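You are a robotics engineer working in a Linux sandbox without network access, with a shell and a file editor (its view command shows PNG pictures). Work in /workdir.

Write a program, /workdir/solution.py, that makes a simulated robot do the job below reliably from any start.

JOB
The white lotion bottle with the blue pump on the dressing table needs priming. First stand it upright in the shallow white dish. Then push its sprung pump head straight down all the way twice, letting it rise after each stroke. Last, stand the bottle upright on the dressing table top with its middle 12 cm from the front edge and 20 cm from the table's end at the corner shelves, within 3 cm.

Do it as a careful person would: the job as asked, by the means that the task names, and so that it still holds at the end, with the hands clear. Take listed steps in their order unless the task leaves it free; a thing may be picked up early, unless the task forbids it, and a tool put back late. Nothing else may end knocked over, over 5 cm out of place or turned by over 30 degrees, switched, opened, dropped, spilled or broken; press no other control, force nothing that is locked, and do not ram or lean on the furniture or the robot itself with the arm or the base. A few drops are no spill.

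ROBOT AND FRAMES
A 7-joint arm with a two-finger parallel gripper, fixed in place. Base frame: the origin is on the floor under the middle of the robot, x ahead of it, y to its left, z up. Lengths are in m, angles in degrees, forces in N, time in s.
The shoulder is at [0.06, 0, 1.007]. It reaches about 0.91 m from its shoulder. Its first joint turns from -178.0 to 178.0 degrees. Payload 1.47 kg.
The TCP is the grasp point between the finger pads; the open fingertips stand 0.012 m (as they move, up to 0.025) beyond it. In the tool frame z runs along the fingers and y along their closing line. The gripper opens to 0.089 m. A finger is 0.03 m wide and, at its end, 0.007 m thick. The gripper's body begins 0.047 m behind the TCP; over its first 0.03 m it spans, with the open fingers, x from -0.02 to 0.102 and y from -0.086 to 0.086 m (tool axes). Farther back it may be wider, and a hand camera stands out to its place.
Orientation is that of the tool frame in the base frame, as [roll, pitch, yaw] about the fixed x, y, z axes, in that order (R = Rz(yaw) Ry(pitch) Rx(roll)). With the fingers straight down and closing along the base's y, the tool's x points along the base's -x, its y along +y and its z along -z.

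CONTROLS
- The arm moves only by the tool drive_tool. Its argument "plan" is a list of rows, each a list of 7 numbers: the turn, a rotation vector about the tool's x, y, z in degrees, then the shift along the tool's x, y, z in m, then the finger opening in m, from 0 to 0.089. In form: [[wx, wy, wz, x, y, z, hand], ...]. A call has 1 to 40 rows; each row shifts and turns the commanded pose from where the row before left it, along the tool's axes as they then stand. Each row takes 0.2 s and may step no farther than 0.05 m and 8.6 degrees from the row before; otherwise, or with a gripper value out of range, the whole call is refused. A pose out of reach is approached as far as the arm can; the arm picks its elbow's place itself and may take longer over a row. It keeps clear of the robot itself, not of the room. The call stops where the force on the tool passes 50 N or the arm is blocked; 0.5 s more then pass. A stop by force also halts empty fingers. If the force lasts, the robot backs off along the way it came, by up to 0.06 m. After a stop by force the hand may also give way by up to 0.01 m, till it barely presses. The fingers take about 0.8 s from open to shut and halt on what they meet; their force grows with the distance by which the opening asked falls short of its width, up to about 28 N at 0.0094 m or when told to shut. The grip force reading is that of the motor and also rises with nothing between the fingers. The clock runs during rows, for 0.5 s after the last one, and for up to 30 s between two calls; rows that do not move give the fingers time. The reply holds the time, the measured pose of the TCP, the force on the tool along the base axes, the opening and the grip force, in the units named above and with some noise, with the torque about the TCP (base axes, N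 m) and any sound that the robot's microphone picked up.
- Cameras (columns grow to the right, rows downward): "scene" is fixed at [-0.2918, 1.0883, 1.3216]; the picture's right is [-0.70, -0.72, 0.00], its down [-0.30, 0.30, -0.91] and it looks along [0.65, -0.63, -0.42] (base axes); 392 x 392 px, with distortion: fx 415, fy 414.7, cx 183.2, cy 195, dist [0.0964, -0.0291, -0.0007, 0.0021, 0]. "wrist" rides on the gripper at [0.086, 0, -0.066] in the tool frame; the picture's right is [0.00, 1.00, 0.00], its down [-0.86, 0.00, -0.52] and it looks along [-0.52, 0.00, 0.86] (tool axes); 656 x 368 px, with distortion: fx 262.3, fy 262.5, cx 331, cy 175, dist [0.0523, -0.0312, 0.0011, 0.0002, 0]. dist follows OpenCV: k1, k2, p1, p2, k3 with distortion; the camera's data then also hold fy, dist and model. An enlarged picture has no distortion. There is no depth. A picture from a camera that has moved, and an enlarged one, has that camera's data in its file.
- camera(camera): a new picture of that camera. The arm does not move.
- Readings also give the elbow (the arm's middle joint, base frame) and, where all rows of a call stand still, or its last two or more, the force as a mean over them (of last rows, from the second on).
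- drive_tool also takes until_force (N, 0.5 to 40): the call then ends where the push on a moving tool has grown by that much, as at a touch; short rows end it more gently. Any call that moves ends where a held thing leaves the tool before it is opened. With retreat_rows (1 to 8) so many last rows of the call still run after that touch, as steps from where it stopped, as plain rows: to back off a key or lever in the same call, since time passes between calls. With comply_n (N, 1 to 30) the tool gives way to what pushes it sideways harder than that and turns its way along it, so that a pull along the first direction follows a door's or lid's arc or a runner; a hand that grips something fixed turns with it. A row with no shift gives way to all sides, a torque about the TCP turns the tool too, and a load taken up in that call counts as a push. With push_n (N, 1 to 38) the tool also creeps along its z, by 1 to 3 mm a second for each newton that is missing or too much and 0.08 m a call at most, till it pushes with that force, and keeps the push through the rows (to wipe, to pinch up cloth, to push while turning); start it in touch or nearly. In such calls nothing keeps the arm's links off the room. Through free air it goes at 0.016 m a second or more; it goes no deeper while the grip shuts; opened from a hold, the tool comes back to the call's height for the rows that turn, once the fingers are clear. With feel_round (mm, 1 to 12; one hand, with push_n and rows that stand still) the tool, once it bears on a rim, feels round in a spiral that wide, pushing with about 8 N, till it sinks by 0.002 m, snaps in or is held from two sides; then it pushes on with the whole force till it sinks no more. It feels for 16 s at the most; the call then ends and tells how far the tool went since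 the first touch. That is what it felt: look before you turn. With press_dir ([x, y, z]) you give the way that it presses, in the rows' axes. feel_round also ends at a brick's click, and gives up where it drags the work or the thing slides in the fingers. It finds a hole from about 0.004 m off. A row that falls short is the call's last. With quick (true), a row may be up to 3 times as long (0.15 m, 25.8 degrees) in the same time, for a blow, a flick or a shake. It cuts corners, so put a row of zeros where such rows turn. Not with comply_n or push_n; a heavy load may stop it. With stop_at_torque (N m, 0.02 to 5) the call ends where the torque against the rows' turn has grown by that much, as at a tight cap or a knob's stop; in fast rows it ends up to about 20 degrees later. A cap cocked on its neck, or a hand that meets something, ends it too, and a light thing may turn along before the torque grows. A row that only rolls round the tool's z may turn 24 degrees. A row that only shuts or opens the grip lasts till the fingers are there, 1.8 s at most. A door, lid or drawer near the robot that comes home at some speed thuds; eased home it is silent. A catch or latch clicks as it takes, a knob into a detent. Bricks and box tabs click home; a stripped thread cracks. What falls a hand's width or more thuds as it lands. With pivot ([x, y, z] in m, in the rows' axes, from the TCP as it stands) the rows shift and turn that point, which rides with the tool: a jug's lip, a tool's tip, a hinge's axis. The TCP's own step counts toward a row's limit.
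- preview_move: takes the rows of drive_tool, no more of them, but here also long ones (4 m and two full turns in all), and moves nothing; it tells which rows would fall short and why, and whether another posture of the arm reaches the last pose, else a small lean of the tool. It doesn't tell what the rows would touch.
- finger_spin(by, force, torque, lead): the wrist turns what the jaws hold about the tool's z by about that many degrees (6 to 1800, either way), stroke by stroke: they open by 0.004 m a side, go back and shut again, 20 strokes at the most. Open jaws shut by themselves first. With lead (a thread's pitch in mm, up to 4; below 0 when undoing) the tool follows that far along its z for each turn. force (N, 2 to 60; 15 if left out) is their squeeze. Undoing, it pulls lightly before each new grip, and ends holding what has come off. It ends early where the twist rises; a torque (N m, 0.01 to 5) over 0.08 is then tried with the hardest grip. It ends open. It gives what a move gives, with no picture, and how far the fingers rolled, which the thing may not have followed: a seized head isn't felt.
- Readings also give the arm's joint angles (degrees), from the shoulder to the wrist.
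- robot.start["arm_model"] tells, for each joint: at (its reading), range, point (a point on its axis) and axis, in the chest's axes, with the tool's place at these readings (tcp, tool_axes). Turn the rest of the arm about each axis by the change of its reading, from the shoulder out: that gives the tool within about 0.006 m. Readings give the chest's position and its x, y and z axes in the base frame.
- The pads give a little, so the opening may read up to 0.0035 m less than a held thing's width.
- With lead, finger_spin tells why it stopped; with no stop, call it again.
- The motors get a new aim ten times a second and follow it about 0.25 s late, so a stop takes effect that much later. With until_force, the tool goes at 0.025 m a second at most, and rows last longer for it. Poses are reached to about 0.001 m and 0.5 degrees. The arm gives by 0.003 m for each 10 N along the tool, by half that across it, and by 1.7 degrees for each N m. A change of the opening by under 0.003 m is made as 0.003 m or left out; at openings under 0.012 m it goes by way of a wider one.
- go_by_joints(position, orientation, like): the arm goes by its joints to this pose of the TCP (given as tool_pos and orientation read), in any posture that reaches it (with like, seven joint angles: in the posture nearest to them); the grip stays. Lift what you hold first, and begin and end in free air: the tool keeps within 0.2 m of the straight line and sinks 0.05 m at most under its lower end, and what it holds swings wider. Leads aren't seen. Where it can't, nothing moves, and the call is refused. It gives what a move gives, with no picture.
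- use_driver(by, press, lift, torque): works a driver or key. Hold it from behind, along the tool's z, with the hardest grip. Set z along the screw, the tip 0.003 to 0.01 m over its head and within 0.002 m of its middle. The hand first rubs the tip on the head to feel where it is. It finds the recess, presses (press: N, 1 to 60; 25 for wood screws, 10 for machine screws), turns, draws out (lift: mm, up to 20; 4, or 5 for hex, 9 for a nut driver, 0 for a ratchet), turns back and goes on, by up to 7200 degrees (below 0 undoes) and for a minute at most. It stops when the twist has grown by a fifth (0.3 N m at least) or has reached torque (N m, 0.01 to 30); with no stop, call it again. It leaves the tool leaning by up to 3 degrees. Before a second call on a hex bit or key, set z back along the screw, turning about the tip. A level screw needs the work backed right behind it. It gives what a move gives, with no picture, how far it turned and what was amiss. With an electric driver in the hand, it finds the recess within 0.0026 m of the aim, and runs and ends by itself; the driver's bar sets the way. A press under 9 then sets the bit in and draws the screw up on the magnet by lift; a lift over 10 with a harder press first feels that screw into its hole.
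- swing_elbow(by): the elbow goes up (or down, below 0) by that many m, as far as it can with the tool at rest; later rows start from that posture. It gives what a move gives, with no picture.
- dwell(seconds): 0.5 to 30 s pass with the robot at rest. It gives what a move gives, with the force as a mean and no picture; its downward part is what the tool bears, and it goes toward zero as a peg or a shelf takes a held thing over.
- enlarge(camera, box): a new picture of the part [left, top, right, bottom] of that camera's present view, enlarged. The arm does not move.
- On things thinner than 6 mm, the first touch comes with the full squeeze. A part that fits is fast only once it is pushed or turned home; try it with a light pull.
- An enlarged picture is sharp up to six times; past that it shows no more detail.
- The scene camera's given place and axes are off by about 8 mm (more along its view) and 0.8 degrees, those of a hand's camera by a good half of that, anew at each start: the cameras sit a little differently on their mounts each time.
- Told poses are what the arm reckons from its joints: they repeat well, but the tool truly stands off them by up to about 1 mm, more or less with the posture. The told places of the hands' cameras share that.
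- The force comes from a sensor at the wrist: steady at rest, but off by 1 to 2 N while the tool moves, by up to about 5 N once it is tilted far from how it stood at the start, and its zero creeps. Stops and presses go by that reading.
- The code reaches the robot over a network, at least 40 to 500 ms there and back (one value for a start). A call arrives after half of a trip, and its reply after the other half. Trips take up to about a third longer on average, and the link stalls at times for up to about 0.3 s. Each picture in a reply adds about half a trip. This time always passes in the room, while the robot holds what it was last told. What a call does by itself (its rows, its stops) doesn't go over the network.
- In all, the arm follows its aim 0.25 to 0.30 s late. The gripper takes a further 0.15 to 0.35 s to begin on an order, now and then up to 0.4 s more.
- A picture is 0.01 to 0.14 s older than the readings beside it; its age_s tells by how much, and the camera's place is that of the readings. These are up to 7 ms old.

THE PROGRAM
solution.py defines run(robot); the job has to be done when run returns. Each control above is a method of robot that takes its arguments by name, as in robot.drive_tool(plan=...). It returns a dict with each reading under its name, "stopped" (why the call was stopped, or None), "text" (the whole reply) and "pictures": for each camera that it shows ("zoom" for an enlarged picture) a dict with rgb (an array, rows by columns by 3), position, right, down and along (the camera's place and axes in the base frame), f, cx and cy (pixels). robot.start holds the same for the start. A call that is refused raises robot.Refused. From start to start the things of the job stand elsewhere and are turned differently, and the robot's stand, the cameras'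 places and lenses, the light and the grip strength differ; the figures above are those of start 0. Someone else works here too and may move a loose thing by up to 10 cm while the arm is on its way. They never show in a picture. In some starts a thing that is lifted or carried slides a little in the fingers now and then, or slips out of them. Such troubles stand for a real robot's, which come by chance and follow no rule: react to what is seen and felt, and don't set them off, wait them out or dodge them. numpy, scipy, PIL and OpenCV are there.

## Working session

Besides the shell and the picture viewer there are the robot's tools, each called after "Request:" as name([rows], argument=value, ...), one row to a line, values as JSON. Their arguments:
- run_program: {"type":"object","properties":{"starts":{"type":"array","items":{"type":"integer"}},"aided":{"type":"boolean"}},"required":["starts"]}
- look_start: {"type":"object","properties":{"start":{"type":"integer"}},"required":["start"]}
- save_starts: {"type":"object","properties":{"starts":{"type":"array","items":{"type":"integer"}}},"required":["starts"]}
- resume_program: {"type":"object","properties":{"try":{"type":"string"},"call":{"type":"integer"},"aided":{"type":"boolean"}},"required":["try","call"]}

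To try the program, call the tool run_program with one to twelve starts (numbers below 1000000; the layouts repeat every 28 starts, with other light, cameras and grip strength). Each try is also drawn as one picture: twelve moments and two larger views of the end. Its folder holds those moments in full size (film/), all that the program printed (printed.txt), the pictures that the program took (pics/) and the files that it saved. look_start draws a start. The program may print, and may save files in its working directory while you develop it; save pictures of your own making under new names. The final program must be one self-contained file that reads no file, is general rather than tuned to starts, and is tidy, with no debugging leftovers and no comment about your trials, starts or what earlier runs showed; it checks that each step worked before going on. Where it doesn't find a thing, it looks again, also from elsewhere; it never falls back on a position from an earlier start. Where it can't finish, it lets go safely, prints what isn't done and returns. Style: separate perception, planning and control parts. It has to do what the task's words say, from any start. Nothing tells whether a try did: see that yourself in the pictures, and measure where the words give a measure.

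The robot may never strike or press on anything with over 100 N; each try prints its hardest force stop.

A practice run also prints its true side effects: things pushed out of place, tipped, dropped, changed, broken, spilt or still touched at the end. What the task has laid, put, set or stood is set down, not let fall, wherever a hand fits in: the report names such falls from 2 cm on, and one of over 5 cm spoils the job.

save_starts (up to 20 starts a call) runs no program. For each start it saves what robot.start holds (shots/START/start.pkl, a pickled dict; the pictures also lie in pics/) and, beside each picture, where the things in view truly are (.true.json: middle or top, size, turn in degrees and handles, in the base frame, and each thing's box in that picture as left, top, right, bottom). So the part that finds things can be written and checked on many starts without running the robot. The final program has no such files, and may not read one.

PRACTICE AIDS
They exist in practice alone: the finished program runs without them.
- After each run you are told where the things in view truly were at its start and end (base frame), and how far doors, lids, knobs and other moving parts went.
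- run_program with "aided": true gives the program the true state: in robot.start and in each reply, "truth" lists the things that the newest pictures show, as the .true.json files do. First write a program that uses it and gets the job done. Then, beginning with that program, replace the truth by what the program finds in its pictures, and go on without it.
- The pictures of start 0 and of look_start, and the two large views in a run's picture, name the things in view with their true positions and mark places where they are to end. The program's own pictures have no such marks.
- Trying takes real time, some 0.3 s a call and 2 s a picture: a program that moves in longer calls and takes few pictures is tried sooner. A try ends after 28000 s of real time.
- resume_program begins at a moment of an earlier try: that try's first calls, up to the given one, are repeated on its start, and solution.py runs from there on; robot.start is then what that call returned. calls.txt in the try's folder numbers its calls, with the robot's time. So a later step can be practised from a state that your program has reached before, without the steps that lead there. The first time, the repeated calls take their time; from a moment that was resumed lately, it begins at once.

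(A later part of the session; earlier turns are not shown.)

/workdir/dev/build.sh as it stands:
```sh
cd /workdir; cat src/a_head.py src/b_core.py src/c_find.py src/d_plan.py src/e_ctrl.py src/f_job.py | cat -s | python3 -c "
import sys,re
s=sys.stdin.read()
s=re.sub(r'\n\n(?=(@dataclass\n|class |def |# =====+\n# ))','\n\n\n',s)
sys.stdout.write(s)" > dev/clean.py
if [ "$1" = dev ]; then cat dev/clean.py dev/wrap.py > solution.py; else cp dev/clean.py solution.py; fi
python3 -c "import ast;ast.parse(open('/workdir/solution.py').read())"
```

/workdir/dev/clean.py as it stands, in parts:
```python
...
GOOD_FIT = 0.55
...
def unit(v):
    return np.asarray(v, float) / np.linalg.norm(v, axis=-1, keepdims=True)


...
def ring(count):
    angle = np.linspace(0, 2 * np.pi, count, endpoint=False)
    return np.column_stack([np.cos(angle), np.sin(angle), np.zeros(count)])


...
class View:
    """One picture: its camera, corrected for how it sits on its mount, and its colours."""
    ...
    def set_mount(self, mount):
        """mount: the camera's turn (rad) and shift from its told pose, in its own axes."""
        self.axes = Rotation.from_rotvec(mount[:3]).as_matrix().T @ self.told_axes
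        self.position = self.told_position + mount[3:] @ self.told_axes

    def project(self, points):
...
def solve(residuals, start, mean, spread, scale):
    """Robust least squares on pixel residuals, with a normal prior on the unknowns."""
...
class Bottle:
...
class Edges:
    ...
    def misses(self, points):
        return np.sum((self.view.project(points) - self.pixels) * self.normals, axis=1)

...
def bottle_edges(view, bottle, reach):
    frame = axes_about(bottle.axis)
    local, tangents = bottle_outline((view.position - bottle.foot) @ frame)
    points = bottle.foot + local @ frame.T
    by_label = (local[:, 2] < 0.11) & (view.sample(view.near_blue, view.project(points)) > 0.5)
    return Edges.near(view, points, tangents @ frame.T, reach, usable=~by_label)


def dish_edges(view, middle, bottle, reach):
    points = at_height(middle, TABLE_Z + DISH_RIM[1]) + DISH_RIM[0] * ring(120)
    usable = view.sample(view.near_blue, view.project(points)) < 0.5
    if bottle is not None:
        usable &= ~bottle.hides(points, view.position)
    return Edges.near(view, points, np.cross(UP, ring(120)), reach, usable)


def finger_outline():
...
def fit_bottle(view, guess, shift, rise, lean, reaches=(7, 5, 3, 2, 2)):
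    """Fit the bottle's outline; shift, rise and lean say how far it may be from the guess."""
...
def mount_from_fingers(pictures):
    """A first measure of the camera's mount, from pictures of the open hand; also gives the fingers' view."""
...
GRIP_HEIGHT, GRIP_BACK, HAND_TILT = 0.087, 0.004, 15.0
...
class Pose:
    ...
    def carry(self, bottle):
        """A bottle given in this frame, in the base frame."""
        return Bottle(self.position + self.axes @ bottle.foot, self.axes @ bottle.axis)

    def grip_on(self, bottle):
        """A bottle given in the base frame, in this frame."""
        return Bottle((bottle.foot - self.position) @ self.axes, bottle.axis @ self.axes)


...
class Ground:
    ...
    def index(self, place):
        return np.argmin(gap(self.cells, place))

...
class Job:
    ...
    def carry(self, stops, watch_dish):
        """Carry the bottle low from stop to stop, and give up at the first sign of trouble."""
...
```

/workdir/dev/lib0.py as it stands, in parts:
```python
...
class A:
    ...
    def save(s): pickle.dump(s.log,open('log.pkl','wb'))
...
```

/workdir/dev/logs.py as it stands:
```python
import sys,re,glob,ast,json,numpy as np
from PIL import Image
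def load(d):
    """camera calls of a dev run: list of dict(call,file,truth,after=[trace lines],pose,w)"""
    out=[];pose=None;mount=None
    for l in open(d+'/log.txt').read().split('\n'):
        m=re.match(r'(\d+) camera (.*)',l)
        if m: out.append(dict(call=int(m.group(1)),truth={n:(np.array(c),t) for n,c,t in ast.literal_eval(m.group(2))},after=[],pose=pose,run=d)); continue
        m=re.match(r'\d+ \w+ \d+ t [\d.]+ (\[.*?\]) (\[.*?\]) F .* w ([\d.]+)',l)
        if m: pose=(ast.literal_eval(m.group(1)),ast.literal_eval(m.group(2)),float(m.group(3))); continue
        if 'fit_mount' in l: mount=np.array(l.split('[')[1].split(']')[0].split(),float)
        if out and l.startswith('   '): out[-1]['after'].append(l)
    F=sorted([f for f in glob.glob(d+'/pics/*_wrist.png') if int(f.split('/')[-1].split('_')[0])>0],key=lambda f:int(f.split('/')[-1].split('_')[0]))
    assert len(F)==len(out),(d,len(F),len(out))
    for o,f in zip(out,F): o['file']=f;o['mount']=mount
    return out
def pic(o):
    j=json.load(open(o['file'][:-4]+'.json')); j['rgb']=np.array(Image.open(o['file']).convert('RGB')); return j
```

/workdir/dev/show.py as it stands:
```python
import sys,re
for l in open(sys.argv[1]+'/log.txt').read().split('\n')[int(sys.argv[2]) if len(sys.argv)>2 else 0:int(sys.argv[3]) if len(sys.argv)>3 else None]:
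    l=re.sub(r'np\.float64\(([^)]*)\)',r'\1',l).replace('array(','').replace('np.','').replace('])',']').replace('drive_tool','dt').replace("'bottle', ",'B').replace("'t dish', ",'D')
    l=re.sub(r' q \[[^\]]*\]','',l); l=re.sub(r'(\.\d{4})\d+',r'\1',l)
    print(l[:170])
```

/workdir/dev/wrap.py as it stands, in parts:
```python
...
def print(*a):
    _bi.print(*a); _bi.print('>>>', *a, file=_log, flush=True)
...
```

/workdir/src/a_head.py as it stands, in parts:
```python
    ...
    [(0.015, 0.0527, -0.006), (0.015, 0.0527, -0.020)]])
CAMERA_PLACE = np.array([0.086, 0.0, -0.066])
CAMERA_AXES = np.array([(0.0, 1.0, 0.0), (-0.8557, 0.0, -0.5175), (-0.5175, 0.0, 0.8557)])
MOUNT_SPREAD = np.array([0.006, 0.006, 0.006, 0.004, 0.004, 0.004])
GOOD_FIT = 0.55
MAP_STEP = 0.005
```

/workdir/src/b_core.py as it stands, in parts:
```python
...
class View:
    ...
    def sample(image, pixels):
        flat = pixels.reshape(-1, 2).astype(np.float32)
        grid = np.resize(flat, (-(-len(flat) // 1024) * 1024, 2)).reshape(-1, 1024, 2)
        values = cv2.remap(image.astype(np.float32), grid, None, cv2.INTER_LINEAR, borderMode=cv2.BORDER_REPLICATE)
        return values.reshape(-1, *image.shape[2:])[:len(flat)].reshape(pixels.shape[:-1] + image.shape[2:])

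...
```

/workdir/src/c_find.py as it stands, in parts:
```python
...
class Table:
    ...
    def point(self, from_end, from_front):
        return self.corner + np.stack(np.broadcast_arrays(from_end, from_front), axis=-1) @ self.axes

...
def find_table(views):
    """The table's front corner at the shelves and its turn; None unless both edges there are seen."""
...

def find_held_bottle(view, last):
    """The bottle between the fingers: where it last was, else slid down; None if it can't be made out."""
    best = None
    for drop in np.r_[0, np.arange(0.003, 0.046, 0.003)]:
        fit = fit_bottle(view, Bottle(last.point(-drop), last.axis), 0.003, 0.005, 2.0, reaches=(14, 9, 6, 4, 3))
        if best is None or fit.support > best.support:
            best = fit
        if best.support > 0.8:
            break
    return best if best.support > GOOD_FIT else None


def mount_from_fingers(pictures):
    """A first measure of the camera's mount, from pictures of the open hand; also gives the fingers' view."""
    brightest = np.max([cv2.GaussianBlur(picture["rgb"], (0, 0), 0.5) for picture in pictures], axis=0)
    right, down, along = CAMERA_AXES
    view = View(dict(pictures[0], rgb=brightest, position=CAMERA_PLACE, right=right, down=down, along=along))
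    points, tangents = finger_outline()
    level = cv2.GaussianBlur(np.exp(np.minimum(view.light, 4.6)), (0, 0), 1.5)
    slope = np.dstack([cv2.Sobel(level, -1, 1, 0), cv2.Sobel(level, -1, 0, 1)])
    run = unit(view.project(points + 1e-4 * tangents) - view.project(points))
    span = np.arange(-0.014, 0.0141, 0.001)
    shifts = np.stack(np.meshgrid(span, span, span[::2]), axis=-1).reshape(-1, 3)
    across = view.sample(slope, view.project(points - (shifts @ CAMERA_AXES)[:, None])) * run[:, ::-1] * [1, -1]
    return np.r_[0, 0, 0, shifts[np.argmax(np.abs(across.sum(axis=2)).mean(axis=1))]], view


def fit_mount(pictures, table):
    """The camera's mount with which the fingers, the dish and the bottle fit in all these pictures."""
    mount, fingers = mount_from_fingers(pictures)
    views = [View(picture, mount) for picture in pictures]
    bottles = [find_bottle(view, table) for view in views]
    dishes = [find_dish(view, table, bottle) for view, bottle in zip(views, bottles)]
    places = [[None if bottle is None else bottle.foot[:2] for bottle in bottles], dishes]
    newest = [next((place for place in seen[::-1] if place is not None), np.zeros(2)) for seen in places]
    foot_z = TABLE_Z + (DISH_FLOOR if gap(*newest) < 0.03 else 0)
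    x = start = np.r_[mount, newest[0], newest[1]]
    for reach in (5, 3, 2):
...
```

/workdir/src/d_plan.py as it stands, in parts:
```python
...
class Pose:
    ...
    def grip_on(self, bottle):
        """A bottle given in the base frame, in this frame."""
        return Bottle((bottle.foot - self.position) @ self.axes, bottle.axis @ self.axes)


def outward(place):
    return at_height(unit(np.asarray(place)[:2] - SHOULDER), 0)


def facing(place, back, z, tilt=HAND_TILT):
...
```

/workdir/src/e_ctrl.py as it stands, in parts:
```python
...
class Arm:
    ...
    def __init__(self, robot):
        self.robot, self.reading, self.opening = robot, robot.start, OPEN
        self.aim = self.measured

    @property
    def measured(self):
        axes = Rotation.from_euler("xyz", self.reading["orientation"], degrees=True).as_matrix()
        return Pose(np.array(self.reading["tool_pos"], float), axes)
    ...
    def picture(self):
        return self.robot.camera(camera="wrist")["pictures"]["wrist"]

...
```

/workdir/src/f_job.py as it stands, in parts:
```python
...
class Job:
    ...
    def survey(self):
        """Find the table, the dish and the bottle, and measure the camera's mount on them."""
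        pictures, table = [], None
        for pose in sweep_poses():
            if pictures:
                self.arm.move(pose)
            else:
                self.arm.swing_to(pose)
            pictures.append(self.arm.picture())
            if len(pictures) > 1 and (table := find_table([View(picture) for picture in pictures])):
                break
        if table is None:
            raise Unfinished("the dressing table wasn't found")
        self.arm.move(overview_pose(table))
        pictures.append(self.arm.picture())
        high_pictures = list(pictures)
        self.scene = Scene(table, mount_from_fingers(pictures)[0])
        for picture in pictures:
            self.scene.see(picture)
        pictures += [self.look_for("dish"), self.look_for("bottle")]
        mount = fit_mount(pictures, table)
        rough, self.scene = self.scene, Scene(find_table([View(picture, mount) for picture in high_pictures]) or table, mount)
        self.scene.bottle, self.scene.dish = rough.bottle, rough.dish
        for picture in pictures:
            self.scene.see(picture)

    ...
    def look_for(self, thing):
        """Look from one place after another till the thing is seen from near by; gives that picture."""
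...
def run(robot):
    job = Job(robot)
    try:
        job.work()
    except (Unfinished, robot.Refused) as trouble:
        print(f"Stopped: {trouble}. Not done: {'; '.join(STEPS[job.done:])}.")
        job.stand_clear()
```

View /tmp/m.png

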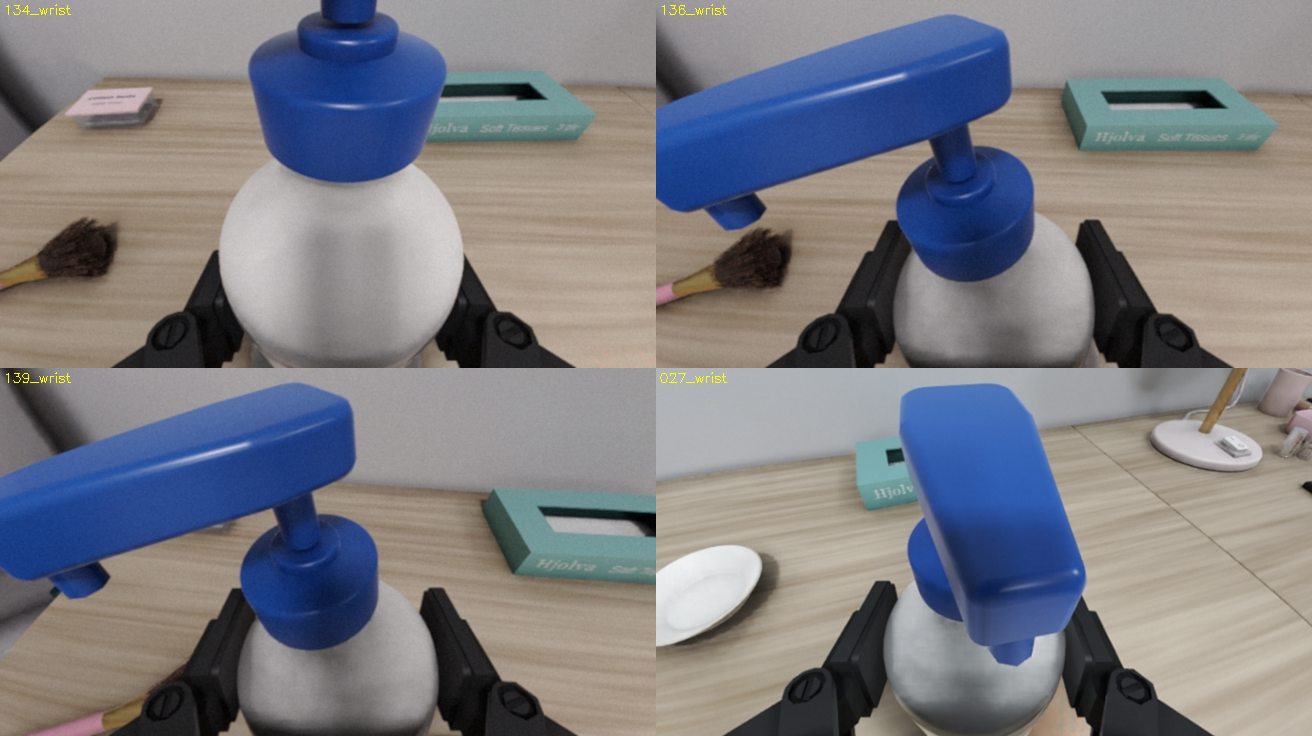

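```bash
cd /workdir && python3 - <<'E'
import re
p='src/c_find.py'; s=open(p).read()
a=s.index('def find_held_bottle'); b=s.index('def mount_from_fingers')
s=s[:a]+'''def find_held_bottle(view, last):
    """The bottle between the fingers: as it last was, else slid down, else tipped too; None if it can't be made out."""
    guesses = [Bottle(last.point(-drop), last.axis) for drop in np.arange(0, 0.046, 0.003)]
    for drop in (0.012, 0.02, 0.028, 0.036):
        axes = unit(last.axis + np.tan(np.radians(8)) * ring(8))
        guesses += [Bottle(last.point(GRIP_HEIGHT) - (GRIP_HEIGHT + drop) * axis, axis) for axis in axes]
    best = Bottle(last.foot, last.axis)
    for guess in guesses:
        fit = fit_bottle(view, guess, 0.003, 0.005, 2.0, reaches=(14, 9, 6, 4, 3))
        best = max(best, fit, key=lambda bottle: bottle.support)
        if best.support > 0.75:
            break
    return best if best.support > GOOD_FIT else None


'''+s[b:]
open(p,'w').write(s)
E
bash dev/build.sh dev && cat > dev/held.py <<'E'
import sys,time; sys.path.insert(0,'dev')
from logs import *
import clean as C
from multiprocessing import Pool
def one(d):
    res=[];grip=None
    for o in load(d):
        if not any('find_held_bottle' in l for l in o['after']): grip=None; continue
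        P=C.Pose(np.array(o['pose'][0]),C.Rotation.from_euler('xyz',o['pose'][1],degrees=True).as_matrix())
        c,t=o['truth']['bottle']
        if grip is None: grip=P.grip_on(C.Bottle(c-0.0885*C.UP,C.UP))
        v=C.View(pic(o),o['mount']); t0=time.time(); b=C.find_held_bottle(v,P.carry(grip)); dt=time.time()-t0
        if b is None: res.append((d,o['call'],None,dt)); continue
        res.append((d,o['call'],(np.round(1000*(b.point(0.0885)-c),1),round(b.lean,1),t,round(b.support,2)),dt)); grip=P.grip_on(b)
    return res
R=sum(Pool(8).map(one,sorted(sum([glob.glob('runs/'+p) for p in sys.argv[1:]],[]))),[])
print(len(R),'mean time',np.mean([r[3] for r in R]))
for r in R:
    if r[2] is None or np.abs(r[2][0]).max()>2.7 or abs(r[2][1]-r[2][2])>1.5 or r[2][3]<0.75 or r[2][2]>2: print(r[0][5:],r[1],r[2],round(r[3],1))
E
nproc; python3 dev/held.py '01[012]_*'
```

```text
2
641 mean time 0.13898548767458815
010_start2 22 (array([ 1.4, -0.8,  0.3]), np.float64(0.3), 1, np.float64(0.58)) 4.5
010_start2 25 (array([ 0.8, -0.4, -0.6]), np.float64(0.3), 0, np.float64(0.58)) 4.4
011_start11 111 (array([1.3, 0.5, 0.1]), np.float64(7.7), 8, np.float64(0.93)) 3.2
011_start11 113 (array([ 1. ,  0.2, -0.8]), np.float64(7.5), 8, np.float64(0.94)) 0.1
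011_start11 116 (array([ 1.1,  0.8, -0.6]), np.float64(3.1), 3, np.float64(0.9)) 0.1
011_start14 82 (array([ 0. ,  0.6, -0.6]), np.float64(0.2), 0, np.float64(0.74)) 3.6
012_start16 20 (array([ 4.2, -0.1, -3.4]), np.float64(0.3), 0, np.float64(0.91)) 0.1
012_start16 22 (array([ 3.8, -0.4, -3.2]), np.float64(0.2), 0, np.float64(0.88)) 0.1
012_start16 24 (array([ 3.2,  0.2, -3.4]), np.float64(0.2), 0, np.float64(0.86)) 0.1
012_start16 26 (array([ 3.3, -0.2, -2.7]), np.float64(0.2), 1, np.float64(0.89)) 0.1
012_start16 28 (array([ 3.2,  0.1, -2.9]), np.float64(0.2), 1, np.float64(0.87)) 0.1
012_start16 30 (array([ 3.9, -0.2, -3.3]), np.float64(0.3), 0, np.float64(0.83)) 0.1
012_start16 32 (array([ 3.8, -0. , -3.3]), np.float64(0.0), 0, np.float64(0.88)) 0.1
012_start16 34 (array([ 3.5,  0.6, -3.5]), np.float64(0.1), 0, np.float64(0.86)) 0.1
012_start16 36 (array([ 3.7,  0.1, -3.3]), np.float64(0.2), 1, np.float64(0.89)) 0.1
012_start16 38 (array([ 3.8,  0.5, -3.1]), np.float64(0.2), 0, np.float64(0.88)) 0.1
012_start16 41 (array([ 3.7,  0.2, -3.5]), np.float64(0.1), 0, np.float64(0.89)) 0.1
012_start16 72 (array([ 4.2,  0.2, -2.6]), np.float64(0.4), 0, np.float64(0.85)) 0.1
012_start16 74 (array([ 3.4,  1. , -3.3]), np.float64(0.3), 0, np.float64(0.82)) 0.1
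012_start16 76 (array([ 3.9,  0.1, -2.5]), np.float64(0.3), 1, np.float64(0.82)) 0.1
012_start16 78 (array([ 3.8,  0.6, -3.2]), np.float64(0.3), 1, np.float64(0.83)) 0.1
012_start16 80 (array([ 3.5,  1.2, -3.1]), np.float64(0.2), 0, np.float64(0.83)) 0.1
012_start16 82 (array([ 3.2,  0.8, -3.1]), np.float64(0.1), 0, np.float64(0.84)) 0.1
012_start16 84 (array([ 4.1,  0.4, -3.7]), np.float64(0.2), 0, np.float64(0.83)) 0.1
012_start16 86 (array([ 3.7,  1. , -3.1]), np.float64(0.3), 1, np.float64(0.86)) 0.1
012_start16 88 (array([ 3. ,  1.3, -2.7]), np.float64(0.3), 0, np.float64(0.86)) 0.1
012_start16 91 (array([ 3.9,  1.6, -3.4]), np.float64(0.3), 0, np.float64(0.83)) 0.1
012_start21 84 (array([-0.5,  0.2,  0.1]), np.float64(0.4), 1, np.float64(0.73)) 2.2
```

```bash
cd /workdir && python3 dev/show.py runs/012_start16 0 36 | cut -c1-140; grep -h fit_mount runs/01[012]_*/log.txt | awk '{print}' | tr -d '[]' | awk '{printf "%.1f %.1f %.1f | %.1f %.1f %.1f\n",$2*1000,$3*1000,$4*1000,$5*1000,$6*1000,$7*1000}' | column -c 160
```

```text
1 go_by_joints 0 t 3.4 [0.4547, 0.1433, 1.1349] [179.4, -75.0, 20.5] F [-0.1, 0.6, 0.5] w 0.0887 0.1  []
2 camera [(B[0.821, -0.193, 0.823], 0), (D[0.726, -0.018, 0.747], 0)]
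3 dt 8 t 6.3 [0.3008, 0.3444, 1.1353] [179.6, -75.0, 55.5] F [-0.1, 0.9, 0.5] w 0.0887 0.1  []
4 camera [(B[0.821, -0.193, 0.823], 0), (D[0.726, -0.018, 0.747], 0)]
5 dt 12 t 10.3 [0.5225, 0.0103, 1.1149] [-179.9, -70.1, 1.5] F [0.0, 0.9, 0.0] w 0.0887 0.0  []
6 camera [(B[0.821, -0.193, 0.823], 0), (D[0.726, -0.018, 0.747], 0)]
    see (([ 0.8282, -0.1879,  0.8207], 0.6, 0.92), None)
    see (None, None)
    see (([ 0.8284, -0.1904,  0.8213], 0.6, 0.94), [ 0.7333, -0.0153])
7 dt 4 t 13.3 [0.5729, -0.0122, 1.0038] [179.7, -74.8, -1.0] F [0.2, 0.3, -0.1] w 0.0887 0.2  []
8 camera [(B[0.821, -0.193, 0.823], 0), (D[0.726, -0.018, 0.747], 0)]
    see (([ 0.8286, -0.1916,  0.8211], 0.6, 0.92), [ 0.7326, -0.0164])
9 dt 5 t 15.9 [0.6737, -0.1532, 1.0046] [179.7, -74.9, -13.6] F [0.0, 0.8, 0.0] w 0.0887 0.0  []
10 camera [(B[0.821, -0.193, 0.823], 0), (D[0.726, -0.018, 0.747], 0)]
    see (([ 0.8283, -0.1932,  0.8202], 0.2, 0.91), None)
    fit_mount [-0.0035  0.0116  0.0008  0.0015 -0.0022 -0.0106]
    see (([ 0.8247, -0.1939,  0.8234], 0.3, 0.91), None)
    see (None, None)
    see (([ 0.8276, -0.1963,  0.8203], 0.2, 0.94), [ 0.7313, -0.0198])
    see (([ 0.826 , -0.1949,  0.8219], 0.2, 0.91), [ 0.731 , -0.0194])
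    see (([ 0.8265, -0.1953,  0.8203], 0.2, 0.92), None)
11 dt 5 t 21.3 [0.5711, -0.0148, 1.0043] [179.6, -74.9, -1.6] F [0.0, 0.6, 0.5] w 0.0887 0.0  []
12 camera [(B[0.821, -0.193, 0.823], 0), (D[0.726, -0.018, 0.747], 0)]
    see (([ 0.8266, -0.1951,  0.8212], 0.2, 0.95), [ 0.731 , -0.0191])
13 dt 5 t 24.5 [0.6712, -0.155, 1.0044] [180.0, -75.0, -14.3] F [0.1, 0.7, 0.0] w 0.0887 0.1  []
14 dt 4 t 26.2 [0.6905, -0.1601, 0.8848] [180.0, -75.1, -14.4] F [0.3, 0.7, 0.2] w 0.0887 0.0  []
15 camera [(B[0.821, -0.193, 0.823], 0), (D[0.726, -0.018, 0.747], 0)]
16 dt 3 t 28.1 [0.7518, -0.1751, 0.834] [180.0, -75.0, -14.3] F [0.2, 0.6, 0.4] w 0.0887 0.1  []
17 camera [(B[0.821, -0.193, 0.823], 0), (D[0.726, -0.018, 0.747], 0)]
18 dt 5 t 30.4 [0.8198, -0.1917, 0.8209] [179.9, -74.9, -14.2] F [0.4, 0.7, 0.2] w 0.0887 0.2  []
19 dt 1 t 33.4 [0.8198, -0.1922, 0.8206] [-179.9, -75.0, -14.4] F [-0.6, 1.7, 0.2] w 0.0712 27.2  []
20 camera [(B[0.821, -0.193, 0.824], 0), (D[0.726, -0.018, 0.747], 0)]
    find_held_bottle ([ 0.8252, -0.1931,  0.8207], 0.3, 0.89)
    pick_up (True, ([ 0.824 , -0.1935,  0.821 ], 0.3, 0.93))
21 dt 7 t 36.1 [0.8185, -0.1935, 0.8601] [179.9, -74.6, -14.3] F [0.1, 0.7, -4.2] w 0.0712 28.1  []
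22 camera [(B[0.82, -0.194, 0.863], 0), (D[0.726, -0.018, 0.747], 0)]bash: column: command not found
```

```bash
cd /workdir && cat > dev/mnt.py <<'E'
import sys,time; sys.path.insert(0,'dev')
from logs import *
import clean as C, cv2
from multiprocessing import Pool
def truemount(O):
    # fit the mount with the bottle and the dish held at their true places
    obs=[o for o in O if o['pose'][2]>0.08 and 'bottle' in o['truth']][:14]
    V=[C.View(pic(o),o['mount']) for o in obs]; x=obs[0]['mount'].copy(); S=[]
    for o,v in zip(obs,V):
        c=o['truth']['bottle'][0]; S.append(C.Bottle(c-0.088*C.UP,C.UP))
    for reach in (10,8,5,3,2,2):
        E=[]
        for o,v,b in zip(obs,V,S):
            v.set_mount(x); E.append(C.bottle_edges(v,b,reach))
            if 't dish' in o['truth']: E.append(C.dish_edges(v,o['truth']['t dish'][0][:2],b,reach))
        def res(y):
            for v in V: v.set_mount(y)
            return 0.4*np.concatenate([e.misses(e.points) for e in E])
        x=C.solve(res,x,np.zeros(6),C.MOUNT_SPREAD,0.13*reach)
    return x
def one(d):
    O=load(d); n=[i for i,o in enumerate(O) if any('fit_mount' in l for l in o['after'])][0]
    P=[pic(o) for o in O[:n+1]]
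    m0,fv=C.mount_from_fingers(P)
    return d,m0[3:],O[0]['mount'],truemount(O)
if __name__=='__main__':
  np.set_printoptions(precision=1,suppress=True,linewidth=200)
  for d,m0,m,t in Pool(2).map(one,sorted(sum([glob.glob('runs/'+p) for p in sys.argv[1:]],[]))):
    print(d[9:].ljust(12),'fingers',1000*m0,'true',1000*t,'err',1000*(m-t))
E
python3 dev/mnt.py '01[012]_*'
```

```text
start1       fingers [-2.  2. -0.] true [-0.4 -3.8 -3.3 -1.5  2.3 -2.4] err [ 0.4  2.9  0.4 -0.4  0.   1.2]
start2       fingers [ 5.  1. -4.] true [-9.3  3.2 -3.6  3.7  0.7 -4.1] err [ 0.3 -0.   0.6  0.7 -0.1  0.1]
start3       fingers [ 5. -2. -0.] true [ 2.5  4.1 -7.8  4.6 -2.5 -2.3] err [ 0.2 -1.1  0.5 -0.3  1.1  0.5]
start10      fingers [ 2. -2.  4.] true [-3.1  8.9 -0.8  1.  -1.4  2.9] err [0.4 0.2 0.7 0.4 0.  0.2]
start11      fingers [-2. -1. -0.] true [ 0.3  7.7 -0.8 -3.3 -0.5 -1.6] err [ 1.4 -0.4  1.8  0.   0.2  0.7]
start12      fingers [-2. -0. -8.] true [-3.3 -2.8  1.6 -1.6 -0.1 -8.2] err [ 0.7  1.5  0.9  0.  -0.1  0.6]
start13      fingers [-2. -1.  2.] true [-2.4 -3.1  0.1 -2.1 -1.2  1.2] err [1.1 0.8 0.4 0.4 0.7 0.1]
start14      fingers [ 3. -2. -2.] true [-0.9 -1.2 -0.6  3.9 -1.9 -3.7] err [ 1.3  0.6 -1.  -0.8  0.5  0.7]
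start15      fingers [ 1. -2.  2.] true [-2.7  6.9  0.5  0.3 -1.7  1.9] err [-0.4 -0.8  0.3  0.1 -0.2  0. ]
start4       fingers [-0.  1. -2.] true [-6.5  6.1  1.7 -1.1  0.7 -3.7] err [ 0.3  0.8 -0.2 -0.  -0.3  0.8]
start5       fingers [-0.  5.  4.] true [-3.9 -2.5 -4.2  0.9  5.8  2.4] err [ 0.9  0.2 -0.2 -0.8 -1.1  0.5]
start6       fingers [-4. -1. -2.] true [-9.3 -2.7  6.1 -3.8 -2.3 -1.9] err [1.3 1.4 0.5 0.7 0.4 0.7]
start7       fingers [-4. -2.  4.] true [-6.2  0.8  1.  -4.2 -2.9  3. ] err [-0.2 -2.2  0.4  0.5  0.3  0.4]
start8       fingers [-3. -3.  8.] true [ 7.3  0.9  1.8 -2.2 -2.4  7.4] err [-0.5 -1.6 -1.5 -0.3 -0.2  0.7]
start9       fingers [ 2. -0.  2.] true [-2.8 -0.3 -5.6  1.7 -0.6  1.9] err [ 1.2 -1.8  1.1 -0.1  0.3 -0.3]
start16      fingers [  3.  -2. -10.] true [-10.6   4.1  -1.9   3.   -2.3 -15.4] err [ 7.1  7.5  2.7 -1.5  0.1  4.8]
start17      fingers [-2. -6. -0.] true [ 1.6  3.7 -3.3 -2.2 -5.6 -0.7] err [-0.3 -0.9  1.5 -0.   0.1  0.4]
start18      fingers [-0. -2.  2.] true [-1.4 -7.9  2.4  1.1 -2.1  0.6] err [ 2.   1.1  0.1 -0.4  1.1  0.2]
start19      fingers [ 1.  2. -2.] true [-6.6 -2.5  0.   1.2  1.4 -1.9] err [ 0.2  0.1  0.4 -0.1  0.1  0.3]
start20      fingers [-1. -1.  4.] true [-4.6  2.5 10.1 -0.4 -0.3  2.1] err [-1.1  1.1 -2.6 -0.2 -0.7  1.2]
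start21      fingers [-5. -3.  2.] true [-0.7 -8.2 -4.3 -4.1 -3.5 -0.2] err [-0.   1.3 -0.5 -0.3  0.2  0.3]
start22      fingers [ 5. -1. -2.] true [-10.9  -7.5  -4.1   5.5  -3.2  -1.4] err [ 2.3  1.2  1.2  0.6  1.1 -0.3]
start23      fingers [ 2. -0. -0.] true [-0.2  3.1  2.3  3.2 -0.2 -1.8] err [ 2.2  0.7 -1.  -1.3  0.6  0.5]
start24      fingers [-2. -0.  2.] true [ 0.3  7.6  9.  -2.1  0.2  1.4] err [-1.2  0.6 -0.7 -0.3 -0.3  0.7]
start25      fingers [ -0.   1. -10.] true [ -2.4   6.3   1.6  -0.4   0.8 -10.9] err [ 0.4 -0.6  0.3 -0.4  0.1  0.4]
start26      fingers [-1. -0.  2.] true [ 0.7  8.8 -1.5 -2.9 -0.   0.4] err [ 1.9  0.5  1.7  0.8  0.9 -0.3]
start27      fingers [ 4. -0. -4.] true [-10.5   8.   -3.    2.7  -1.1  -4.7] err [ 2.4 -0.1  1.5  0.2  0.1  1. ]
```

```bash
cd /workdir && cat > /tmp/f.py <<'E'
import sys; sys.path.insert(0,'dev')
from logs import *
import clean as C, cv2
O=load('runs/012_start16'); P=[pic(o) for o in O[:5]]
m0,v=C.mount_from_fingers(P)
br=np.max([p['rgb'] for p in P],axis=0)
im=cv2.resize((255*(br/255.)**0.45).astype(np.uint8),None,fx=2.4,fy=2.4,interpolation=cv2.INTER_CUBIC)
pts,_=C.finger_outline()
for m,c in ((O[0]['mount'],(255,0,0)),(np.array([-10.6,4.1,-1.9,3,-2.3,-15.4])/1000,(0,255,0))):
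    v.set_mount(m)
    for q in v.project(pts): cv2.circle(im,tuple(((q+0.5)*2.4-0.5).round().astype(int).tolist()),1,c,-1)
Image.fromarray(im[430:,150:1450]).save('/tmp/m.png')
E
python3 /tmp/f.py
```

```text
(no output)
```

View /tmp/m.png

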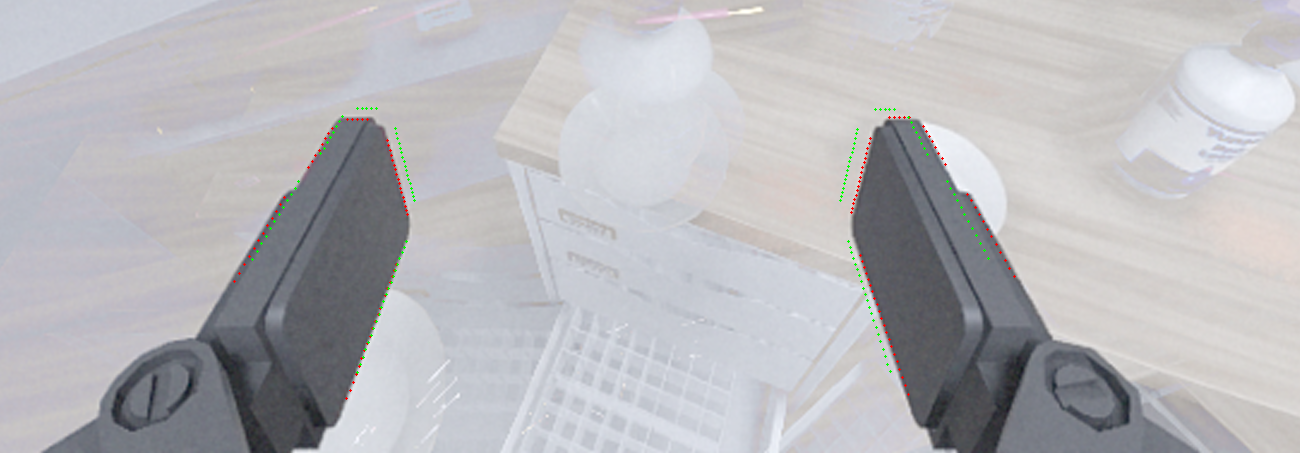

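```bash
cd /workdir && cat > /tmp/f.py <<'E'
import pickle,numpy as np
from scipy.spatial.transform import Rotation as R
np.set_printoptions(precision=4,suppress=True,linewidth=200)
for s in range(0,40):
    S=pickle.load(open(f'shots/{s}/start.pkl','rb')); p=S['pictures']['wrist']
    A=R.from_euler('xyz',S['orientation'],degrees=True).as_matrix()
    print(s,(np.array(p['position'])-S['tool_pos'])@A,np.array(p['along'])@A,p['f'],p['cx'],p['cy'],p['rgb'].shape[:2],S['grip_width']) if s in (0,1,2,3,9,12,16,17,22,25,28,30) else 0
E
python3 /tmp/f.py; python3 dev/show.py runs/012_start16 70 100 | cut -c1-140
```

```text
0 [ 0.0865 -0.0004 -0.0658] [-0.5182 -0.0004  0.8552] 262.3 331.0 175.0 (368, 656) 0.0887
1 [ 0.0866  0.0006 -0.0661] [-0.5177 -0.0013  0.8556] 262.3 331.0 175.0 (368, 656) 0.0888
2 [ 0.0861  0.0001 -0.0659] [-0.5179 -0.0018  0.8555] 262.3 331.0 175.0 (368, 656) 0.0888
3 [ 0.0868 -0.0005 -0.066 ] [-0.5186 -0.0002  0.855 ] 262.3 331.0 175.0 (368, 656) 0.0887
9 [ 0.0868 -0.0003 -0.0659] [-0.5178 -0.0004  0.8556] 262.3 331.0 175.0 (368, 656) 0.0888
12 [ 0.0863 -0.0002 -0.0657] [-0.5175 -0.0013  0.8557] 262.3 331.0 175.0 (368, 656) 0.0887
16 [ 0.0837 -0.0001 -0.062 ] [-0.5188 -0.0005  0.8548] 262.3 331.0 175.0 (368, 656) 0.0887
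17 [ 0.087   0.0002 -0.066 ] [-0.5174  0.0014  0.8557] 262.3 331.0 175.0 (368, 656) 0.0887
22 [ 0.0866 -0.0002 -0.0659] [-0.517  -0.0009  0.856 ] 262.3 331.0 175.0 (368, 656) 0.0888
25 [ 0.0869 -0.0002 -0.0657] [-0.5167  0.0001  0.8562] 262.3 331.0 175.0 (368, 656) 0.0888
28 [ 0.0867 -0.0002 -0.0659] [-0.5178  0.0025  0.8555] 262.3 331.0 175.0 (368, 656) 0.0888
30 [ 0.0858  0.     -0.0656] [-0.5161  0.001   0.8565] 262.3 331.0 175.0 (368, 656) 0.0888
39 dt 1 t 55.2 [0.7255, -0.0195, 0.8611] [-178.6, -74.7, -2.9] F [0.2, 0.6, -4.0] w 0.0712 27.7  []
40 dt 16 t 58.9 [0.7251, -0.0188, 0.8286] [-178.7, -74.7, -2.8] F [-0.5, 0.7, -2.7] w 0.0712 27.7 stopped in row 14: the force on the tool c
41 camera [(B[0.727, -0.019, 0.832], 0), (D[0.726, -0.018, 0.747], 0)]
    find_held_bottle ([ 0.7307, -0.0188,  0.8286], 0.1, 0.89)
42 dt 1 t 60.8 [0.7252, -0.0188, 0.8287] [-178.7, -74.7, -2.8] F [0.1, 0.5, 0.3] w 0.0883 0.0  []
43 dt 5 t 62.6 [0.6354, -0.0164, 0.8294] [-178.7, -74.7, -2.8] F [0.7, 0.6, 0.3] w 0.0883 0.1  []
44 dt 6 t 64.7 [0.5941, -0.0143, 1.0045] [179.7, -74.9, -1.2] F [0.3, 0.5, 0.3] w 0.0883 0.1  []
45 dt 1 t 65.7 [0.5704, -0.0135, 1.0048] [179.6, -75.0, -1.1] F [0.2, 0.7, 0.4] w 0.0883 0.1  []
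46 camera [(B[0.727, -0.019, 0.831], 0), (D[0.726, -0.018, 0.747], 0)]
    see (([ 0.7336, -0.0198,  0.8278], 0.1, 0.92), [ 0.7306, -0.0195])
    stands_at (True_, [0.7728, 0.1482])
>>> Done: stand the bottle in the dish
47 dt 1 t 68.7 [0.5704, -0.0135, 1.0048] [179.7, -74.9, -1.2] F [0.4, 0.7, 0.7] w 0.0 22.2  []
48 dt 11 t 71.7 [0.713, -0.0191, 0.9777] [179.7, -75.0, -1.7] F [0.0, 0.6, 0.2] w 0.0 22.4  []
49 dt 8 t 74.2 [0.7122, -0.0191, 0.9634] [-179.9, -76.2, -2.0] F [-1.6, 1.0, 11.3] w 0.0 21.9  []
    bottoming_force (36.6330, (11.1000, 0.0055))
50 dt 21 t 77.7 [0.7144, -0.019, 0.9622] [-178.5, -80.7, -3.5] F [-1.2, 0.7, 11.1] w 0.0 21.6 stopped in row 13: the force on the tool chang
51 dt 5 t 79.5 [0.7144, -0.0199, 0.9884] [-179.2, -79.4, -2.8] F [-0.1, 0.9, 0.2] w 0.0 22.5  []
>>> The pump was pressed 16 mm deep.
52 dt 5 t 81.4 [0.5731, -0.0149, 1.0056] [-179.9, -74.8, -1.5] F [-0.4, 0.5, 0.4] w 0.0883 0.1  []
53 camera [(B[0.727, -0.019, 0.831], 0), (D[0.726, -0.018, 0.747], 0)]
    see (([ 0.7341, -0.0197,  0.8272], 0.1, 0.89), [ 0.7307, -0.0195])
    stands_at (True_, [0.7728, 0.1482])
54 camera [(B[0.727, -0.019, 0.831], 0), (D[0.726, -0.018, 0.747], 0)]
>>> Done: first pump stroke
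55 dt 1 t 84.7 [0.5736, -0.015, 1.0053] [-179.9, -74.8, -1.6] F [0.3, 0.8, 0.2] w 0.0 22.4  []
56 dt 11 t 87.8 [0.7138, -0.0192, 0.9774] [-179.9, -74.8, -1.5] F [0.0, 0.8, 0.3] w 0.0 22.6  []
57 dt 8 t 90.2 [0.7135, -0.0193, 0.9633] [-179.7, -76.0, -1.7] F [-1.0, 0.6, 11.4] w 0.0 22.4  []
    bottoming_force (36.1131, (11.1, 0.0056))
58 dt 21 t 93.6 [0.7149, -0.0193, 0.9623] [-179.2, -80.4, -2.2] F [-1.6, 0.7, 11.1] w 0.0 22.4 stopped in row 13: the force on the tool chan
```

```bash
cd /workdir && cat > /tmp/f.py <<'E'
import sys; sys.path.insert(0,'dev')
from logs import *
import pickle
from scipy.spatial.transform import Rotation as R
np.set_printoptions(precision=2,suppress=True,linewidth=200)
for d in sorted(glob.glob('runs/01[012]_*'))[:27:2]:
    O=load(d); L=[]
    for o in O:
        p=json.load(open(o['file'][:-4]+'.json')); A=R.from_euler('xyz',o['pose'][1],degrees=True).as_matrix()
        L.append(np.r_[(np.array(p['position'])-o['pose'][0])@A,np.array(p['along'])@A])
    L=1000*np.array(L); print(d[9:],L.mean(0),L.std(0))
P=[]
for s in range(40):
    S=pickle.load(open(f'shots/{s}/start.pkl','rb')); p=S['pictures']['wrist']
    A=R.from_euler('xyz',S['orientation'],degrees=True).as_matrix(); P.append(1000*(np.array(p['position'])-S['tool_pos'])@A)
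P=np.array(P); print([(i,p) for i,p in enumerate(P) if np.linalg.norm(p-np.median(P,0))>1.2], np.median(P,0))
E
python3 /tmp/f.py
```

```text
start1 [  86.1    -0.48  -66.02 -516.68    0.8   856.18] [0.15 0.24 0.17 0.52 0.65 0.32]
start3 [  86.05    0.14  -66.53 -517.06    0.74  855.95] [0.21 0.23 0.26 0.53 0.77 0.32]
start11 [  86.24   -0.21  -65.71 -518.2    -0.77  855.28] [0.26 0.29 0.26 0.52 0.64 0.32]
start13 [  85.93   -0.09  -66.6  -517.2     1.33  855.88] [0.17 0.21 0.16 0.54 0.7  0.34]
start15 [  86.01   -0.07  -66.45 -517.05   -0.09  855.95] [0.26 0.24 0.32 0.55 0.63 0.34]
start5 [  86.59   -0.06  -65.68 -516.3    -0.57  856.42] [0.29 0.23 0.22 0.53 0.58 0.31]
start7 [  86.09    0.49  -66.26 -518.2     0.46  855.26] [0.27 0.31 0.36 0.56 0.71 0.35]
start9 [  86.06    0.48  -66.25 -516.85   -0.39  856.09] [0.21 0.24 0.22 0.54 0.58 0.33]
start17 [  86.04   -0.44  -66.26 -516.29   -0.94  856.42] [0.24 0.19 0.23 0.61 0.63 0.37]
start19 [  86.2    -0.38  -66.05 -516.57   -0.01  856.25] [0.2  0.18 0.24 0.55 0.61 0.33]
start21 [  86.11   -0.35  -66.22 -517.65    1.3   855.61] [0.19 0.24 0.26 0.6  0.68 0.38]
start23 [  86.11    0.11  -66.53 -518.05    0.94  855.37] [0.24 0.2  0.17 0.53 0.74 0.32]
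start25 [  86.03   -0.33  -66.4  -518.04    0.01  855.35] [0.16 0.18 0.21 0.41 0.58 0.25]
start27 [  86.24    0.21  -65.76 -517.04   -0.05  855.96] [0.23 0.3  0.26 0.48 0.62 0.3 ]
[(16, array([ 83.7,  -0.1, -62. ]))] [ 86.5   -0.13 -65.9 ]
```

```bash
cd /workdir && python3 - <<'E'
def sub(p,a,b,n=1):
    s=open(p).read(); assert s.count(a)>=1,(p,a); open(p,'w').write(s.replace(a,b) if n==0 else s.replace(a,b,n))
sub('src/a_head.py','''CAMERA_PLACE = np.array([0.086, 0.0, -0.066])
CAMERA_AXES = np.array([(0.0, 1.0, 0.0), (-0.8557, 0.0, -0.5175), (-0.5175, 0.0, 0.8557)])
MOUNT_SPREAD = np.array([0.006, 0.006, 0.006, 0.004, 0.004, 0.004])
''','''# How far the camera may be turned (rad) and shifted on its mount, in its own axes.
MOUNT_SPREAD = np.array([0.006, 0.006, 0.006, 0.004, 0.004, 0.007])
''')
sub('src/c_find.py','''def mount_from_fingers(pictures):
    """A first measure of the camera's mount, from pictures of the open hand; also gives the fingers' view."""
    brightest = np.max([cv2.GaussianBlur(picture["rgb"], (0, 0), 0.5) for picture in pictures], axis=0)
    right, down, along = CAMERA_AXES
    view = View(dict(pictures[0], rgb=brightest, position=CAMERA_PLACE, right=right, down=down, along=along))
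''','''def mount_from_fingers(pictures, hand_camera):
    """A first measure of the camera's mount, from pictures of the open hand; also gives the fingers' view."""
    brightest = np.max([cv2.GaussianBlur(picture["rgb"], (0, 0), 0.5) for picture in pictures], axis=0)
    view = View(dict(hand_camera, rgb=brightest))
''')
sub('src/c_find.py','''    span = np.arange(-0.014, 0.0141, 0.001)
    shifts = np.stack(np.meshgrid(span, span, span[::2]), axis=-1).reshape(-1, 3)
    across = view.sample(slope, view.project(points - (shifts @ CAMERA_AXES)[:, None])) * run[:, ::-1] * [1, -1]
''','''    span = np.linspace(-0.012, 0.012, 25)
    shifts = np.stack(np.meshgrid(span, span, 2 * span), axis=-1).reshape(-1, 3)
    across = view.sample(slope, view.project(points - (shifts @ view.axes)[:, None])) * run[:, ::-1] * [1, -1]
''')
sub('src/c_find.py','def fit_mount(pictures, table):','def fit_mount(pictures, hand_camera, table):')
sub('src/c_find.py','mount, fingers = mount_from_fingers(pictures)','mount, fingers = mount_from_fingers(pictures, hand_camera)')
sub('src/e_ctrl.py','''        self.aim = self.measured

    @property
    def measured''','''        self.aim = self.measured
        self.hand_camera = self.aim.camera_on(robot.start["pictures"]["wrist"])

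    @property
    def measured''')
sub('src/d_plan.py','''        return Bottle((bottle.foot - self.position) @ self.axes, bottle.axis @ self.axes)
''','''        return Bottle((bottle.foot - self.position) @ self.axes, bottle.axis @ self.axes)

    def camera_on(self, picture):
        """A picture's camera data, with the place and the axes in this frame."""
        turned = {name: np.array(picture[name]) @ self.axes for name in ("right", "down", "along")}
        return dict(picture, position=(picture["position"] - self.position) @ self.axes, **turned)
''')
sub('src/f_job.py','mount_from_fingers(pictures)[0]','mount_from_fingers(pictures, self.arm.hand_camera)[0]')
sub('src/f_job.py','''        pictures += [self.look_for("dish"), self.look_for("bottle")]
        mount = fit_mount(pictures, table)''','''        pictures += [self.look_for("bottle"), self.look_for("dish")]
        mount = fit_mount(pictures, self.arm.hand_camera, table)''')
sub('dev/mnt.py','''    m0,fv=C.mount_from_fingers(P)
    return d,m0[3:],O[0]['mount'],truemount(O)''','''    import pickle
    S=pickle.load(open('shots/%s/start.pkl'%d.split('start')[1],'rb'))
    hc=C.Pose(np.array(S['tool_pos']),C.Rotation.from_euler('xyz',S['orientation'],degrees=True).as_matrix()).camera_on(S['pictures']['wrist'])
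    m0,fv=C.mount_from_fingers(P,hc)
    T=C.find_table([C.View(p) for p in P[:-2]])
    return d,m0[3:],C.fit_mount(P,hc,T),truemount(O)''')
E
bash dev/build.sh dev && python3 dev/mnt.py '01[012]_*' | sed 's/true.*err/err/'
```

```text
start1       fingers [-2.  2.  0.] err [ 0.9  3.   0.3 -0.8  0.5  1.5]
start2       fingers [ 5.  1. -4.] err [ 0.2  0.2  1.   0.8 -0.   0.1]
start3       fingers [ 6. -1.  0.] err [ 0.6 -0.8  1.1  0.2  1.7  0.8]
start10      fingers [ 3. -1.  4.] err [0.5 0.3 1.1 0.7 0.2 0.1]
start11      fingers [-3.  0.  0.] err [ 1.7 -0.4  1.4 -0.6  0.7  0.8]
start12      fingers [-1.  0. -8.] err [0.9 1.4 1.1 0.4 0.3 0.5]
start13      fingers [-2.  0.  2.] err [2.  1.3 0.8 0.8 1.5 0.4]
start14      fingers [ 3. -1. -2.] err [ 1.7  0.7 -0.9 -0.7  1.1  0.7]
start15      fingers [ 1. -1.  2.] err [ 0.5 -0.8  0.4  0.5  0.8  0.2]
start4       fingers [ 0.  1. -2.] err [ 0.7  1.   0.5  0.7 -0.   0.9]
start5       fingers [0. 5. 4.] err [ 1.6 -0.1 -0.7 -1.1 -0.3  0.4]
start6       fingers [-3. -1. -2.] err [1.4 1.2 0.9 1.2 0.7 0.4]
start7       fingers [-3. -2.  4.] err [ 0.3 -1.9  1.1  1.2  0.8  0.3]
start8       fingers [-3. -3.  8.] err [-0.5 -1.8 -1.6 -0.5  0.1  0.8]
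start9       fingers [2. 0. 2.] err [ 2.2 -1.3  1.6  0.1  1.1  0.1]
start16      fingers [  3.  -2. -14.] err [ 2.8  0.9  1.  -0.7 -0.5  0.7]
start17      fingers [-2. -5.  0.] err [ 0.1 -1.2  1.2 -0.5  0.9  0.7]
start18      fingers [ 0. -1.  2.] err [ 2.3  1.6  0.3 -0.2  1.6  0.5]
start19      fingers [ 1.  3. -2.] err [ 0.7  0.1  0.3 -0.3  0.9  0.4]
start20      fingers [ 0. -1.  4.] err [-1.1  1.3 -2.4  0.1 -0.6  1.3]
start21      fingers [-5. -3.  2.] err [ 0.9  1.3 -0.5 -0.4  1.1  0.4]
start22      fingers [ 6. -1. -2.] err [ 2.9  1.5  1.5  0.9  1.6 -0.1]
start23      fingers [3. 1. 0.] err [ 3.1  1.4 -0.4 -1.   1.5  0.7]
start24      fingers [-2.  1.  2.] err [-0.8  1.3 -0.3 -0.   0.1  1. ]
start25      fingers [  0.   2. -10.] err [ 0.8 -0.4  0.3 -0.2  1.   0.5]
start26      fingers [-1.  1.  2.] err [ 2.7  0.5  1.7  0.9  1.9 -0.4]
start27      fingers [ 4.  0. -4.] err [ 2.5 -0.1  1.5 -0.   0.   1.1]
```

```bash
cd /workdir && python3 - <<'E'
def sub(p,a,b):
    s=open(p).read(); assert s.count(a)>=1,(p,a); open(p,'w').write(s.replace(a,b))
sub('src/e_ctrl.py','''        self.hand_camera = self.aim.camera_on(robot.start["pictures"]["wrist"])
''','')
sub('src/f_job.py','self.arm.hand_camera','hand_camera')
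sub('src/f_job.py','''        high_pictures = list(pictures)
''','''        high_pictures, hand_camera = list(pictures), self.arm.measured.camera_on(pictures[-1])
''')
sub('dev/mnt.py','''    hc=C.Pose(np.array(S['tool_pos']),C.Rotation.from_euler('xyz',S['orientation'],degrees=True).as_matrix()).camera_on(S['pictures']['wrist'])''',
'''    hc=C.Pose(np.array(O[n-2]['pose'][0]),C.Rotation.from_euler('xyz',O[n-2]['pose'][1],degrees=True).as_matrix()).camera_on(P[-3])''')
sub('dev/mnt.py','''    S=pickle.load(open('shots/%s/start.pkl'%d.split('start')[1],'rb'))
''','')
sub('dev/mnt.py','''  for d,m0,m,t in Pool''','''  EE=[]
  for d,m0,m,t in Pool''')
sub('dev/mnt.py','''    print(d[9:].ljust(12),'fingers',1000*m0,'true',1000*t,'err',1000*(m-t))''','''    EE.append(1000*(m-t))
    if np.abs(EE[-1][3:]).max()>1.5 or np.abs(EE[-1][:3]).max()>3.5: print(d[9:].ljust(12),'fingers',1000*m0,'true',1000*t,'err',1000*(m-t))
  print(np.mean(EE,0),np.std(EE,0))''')
E
bash dev/build.sh dev && python3 dev/mnt.py '01[012]_*'
```

```text
start23      fingers [2. 0. 0.] true [-0.2  3.1  2.3  3.2 -0.2 -1.8] err [ 2.4  1.9 -1.  -1.6  0.3  1.1]
[ 0.8  0.4  0.2 -0.2  0.2  0.6] [1.  1.2 1.  0.5 0.5 0.5]
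```

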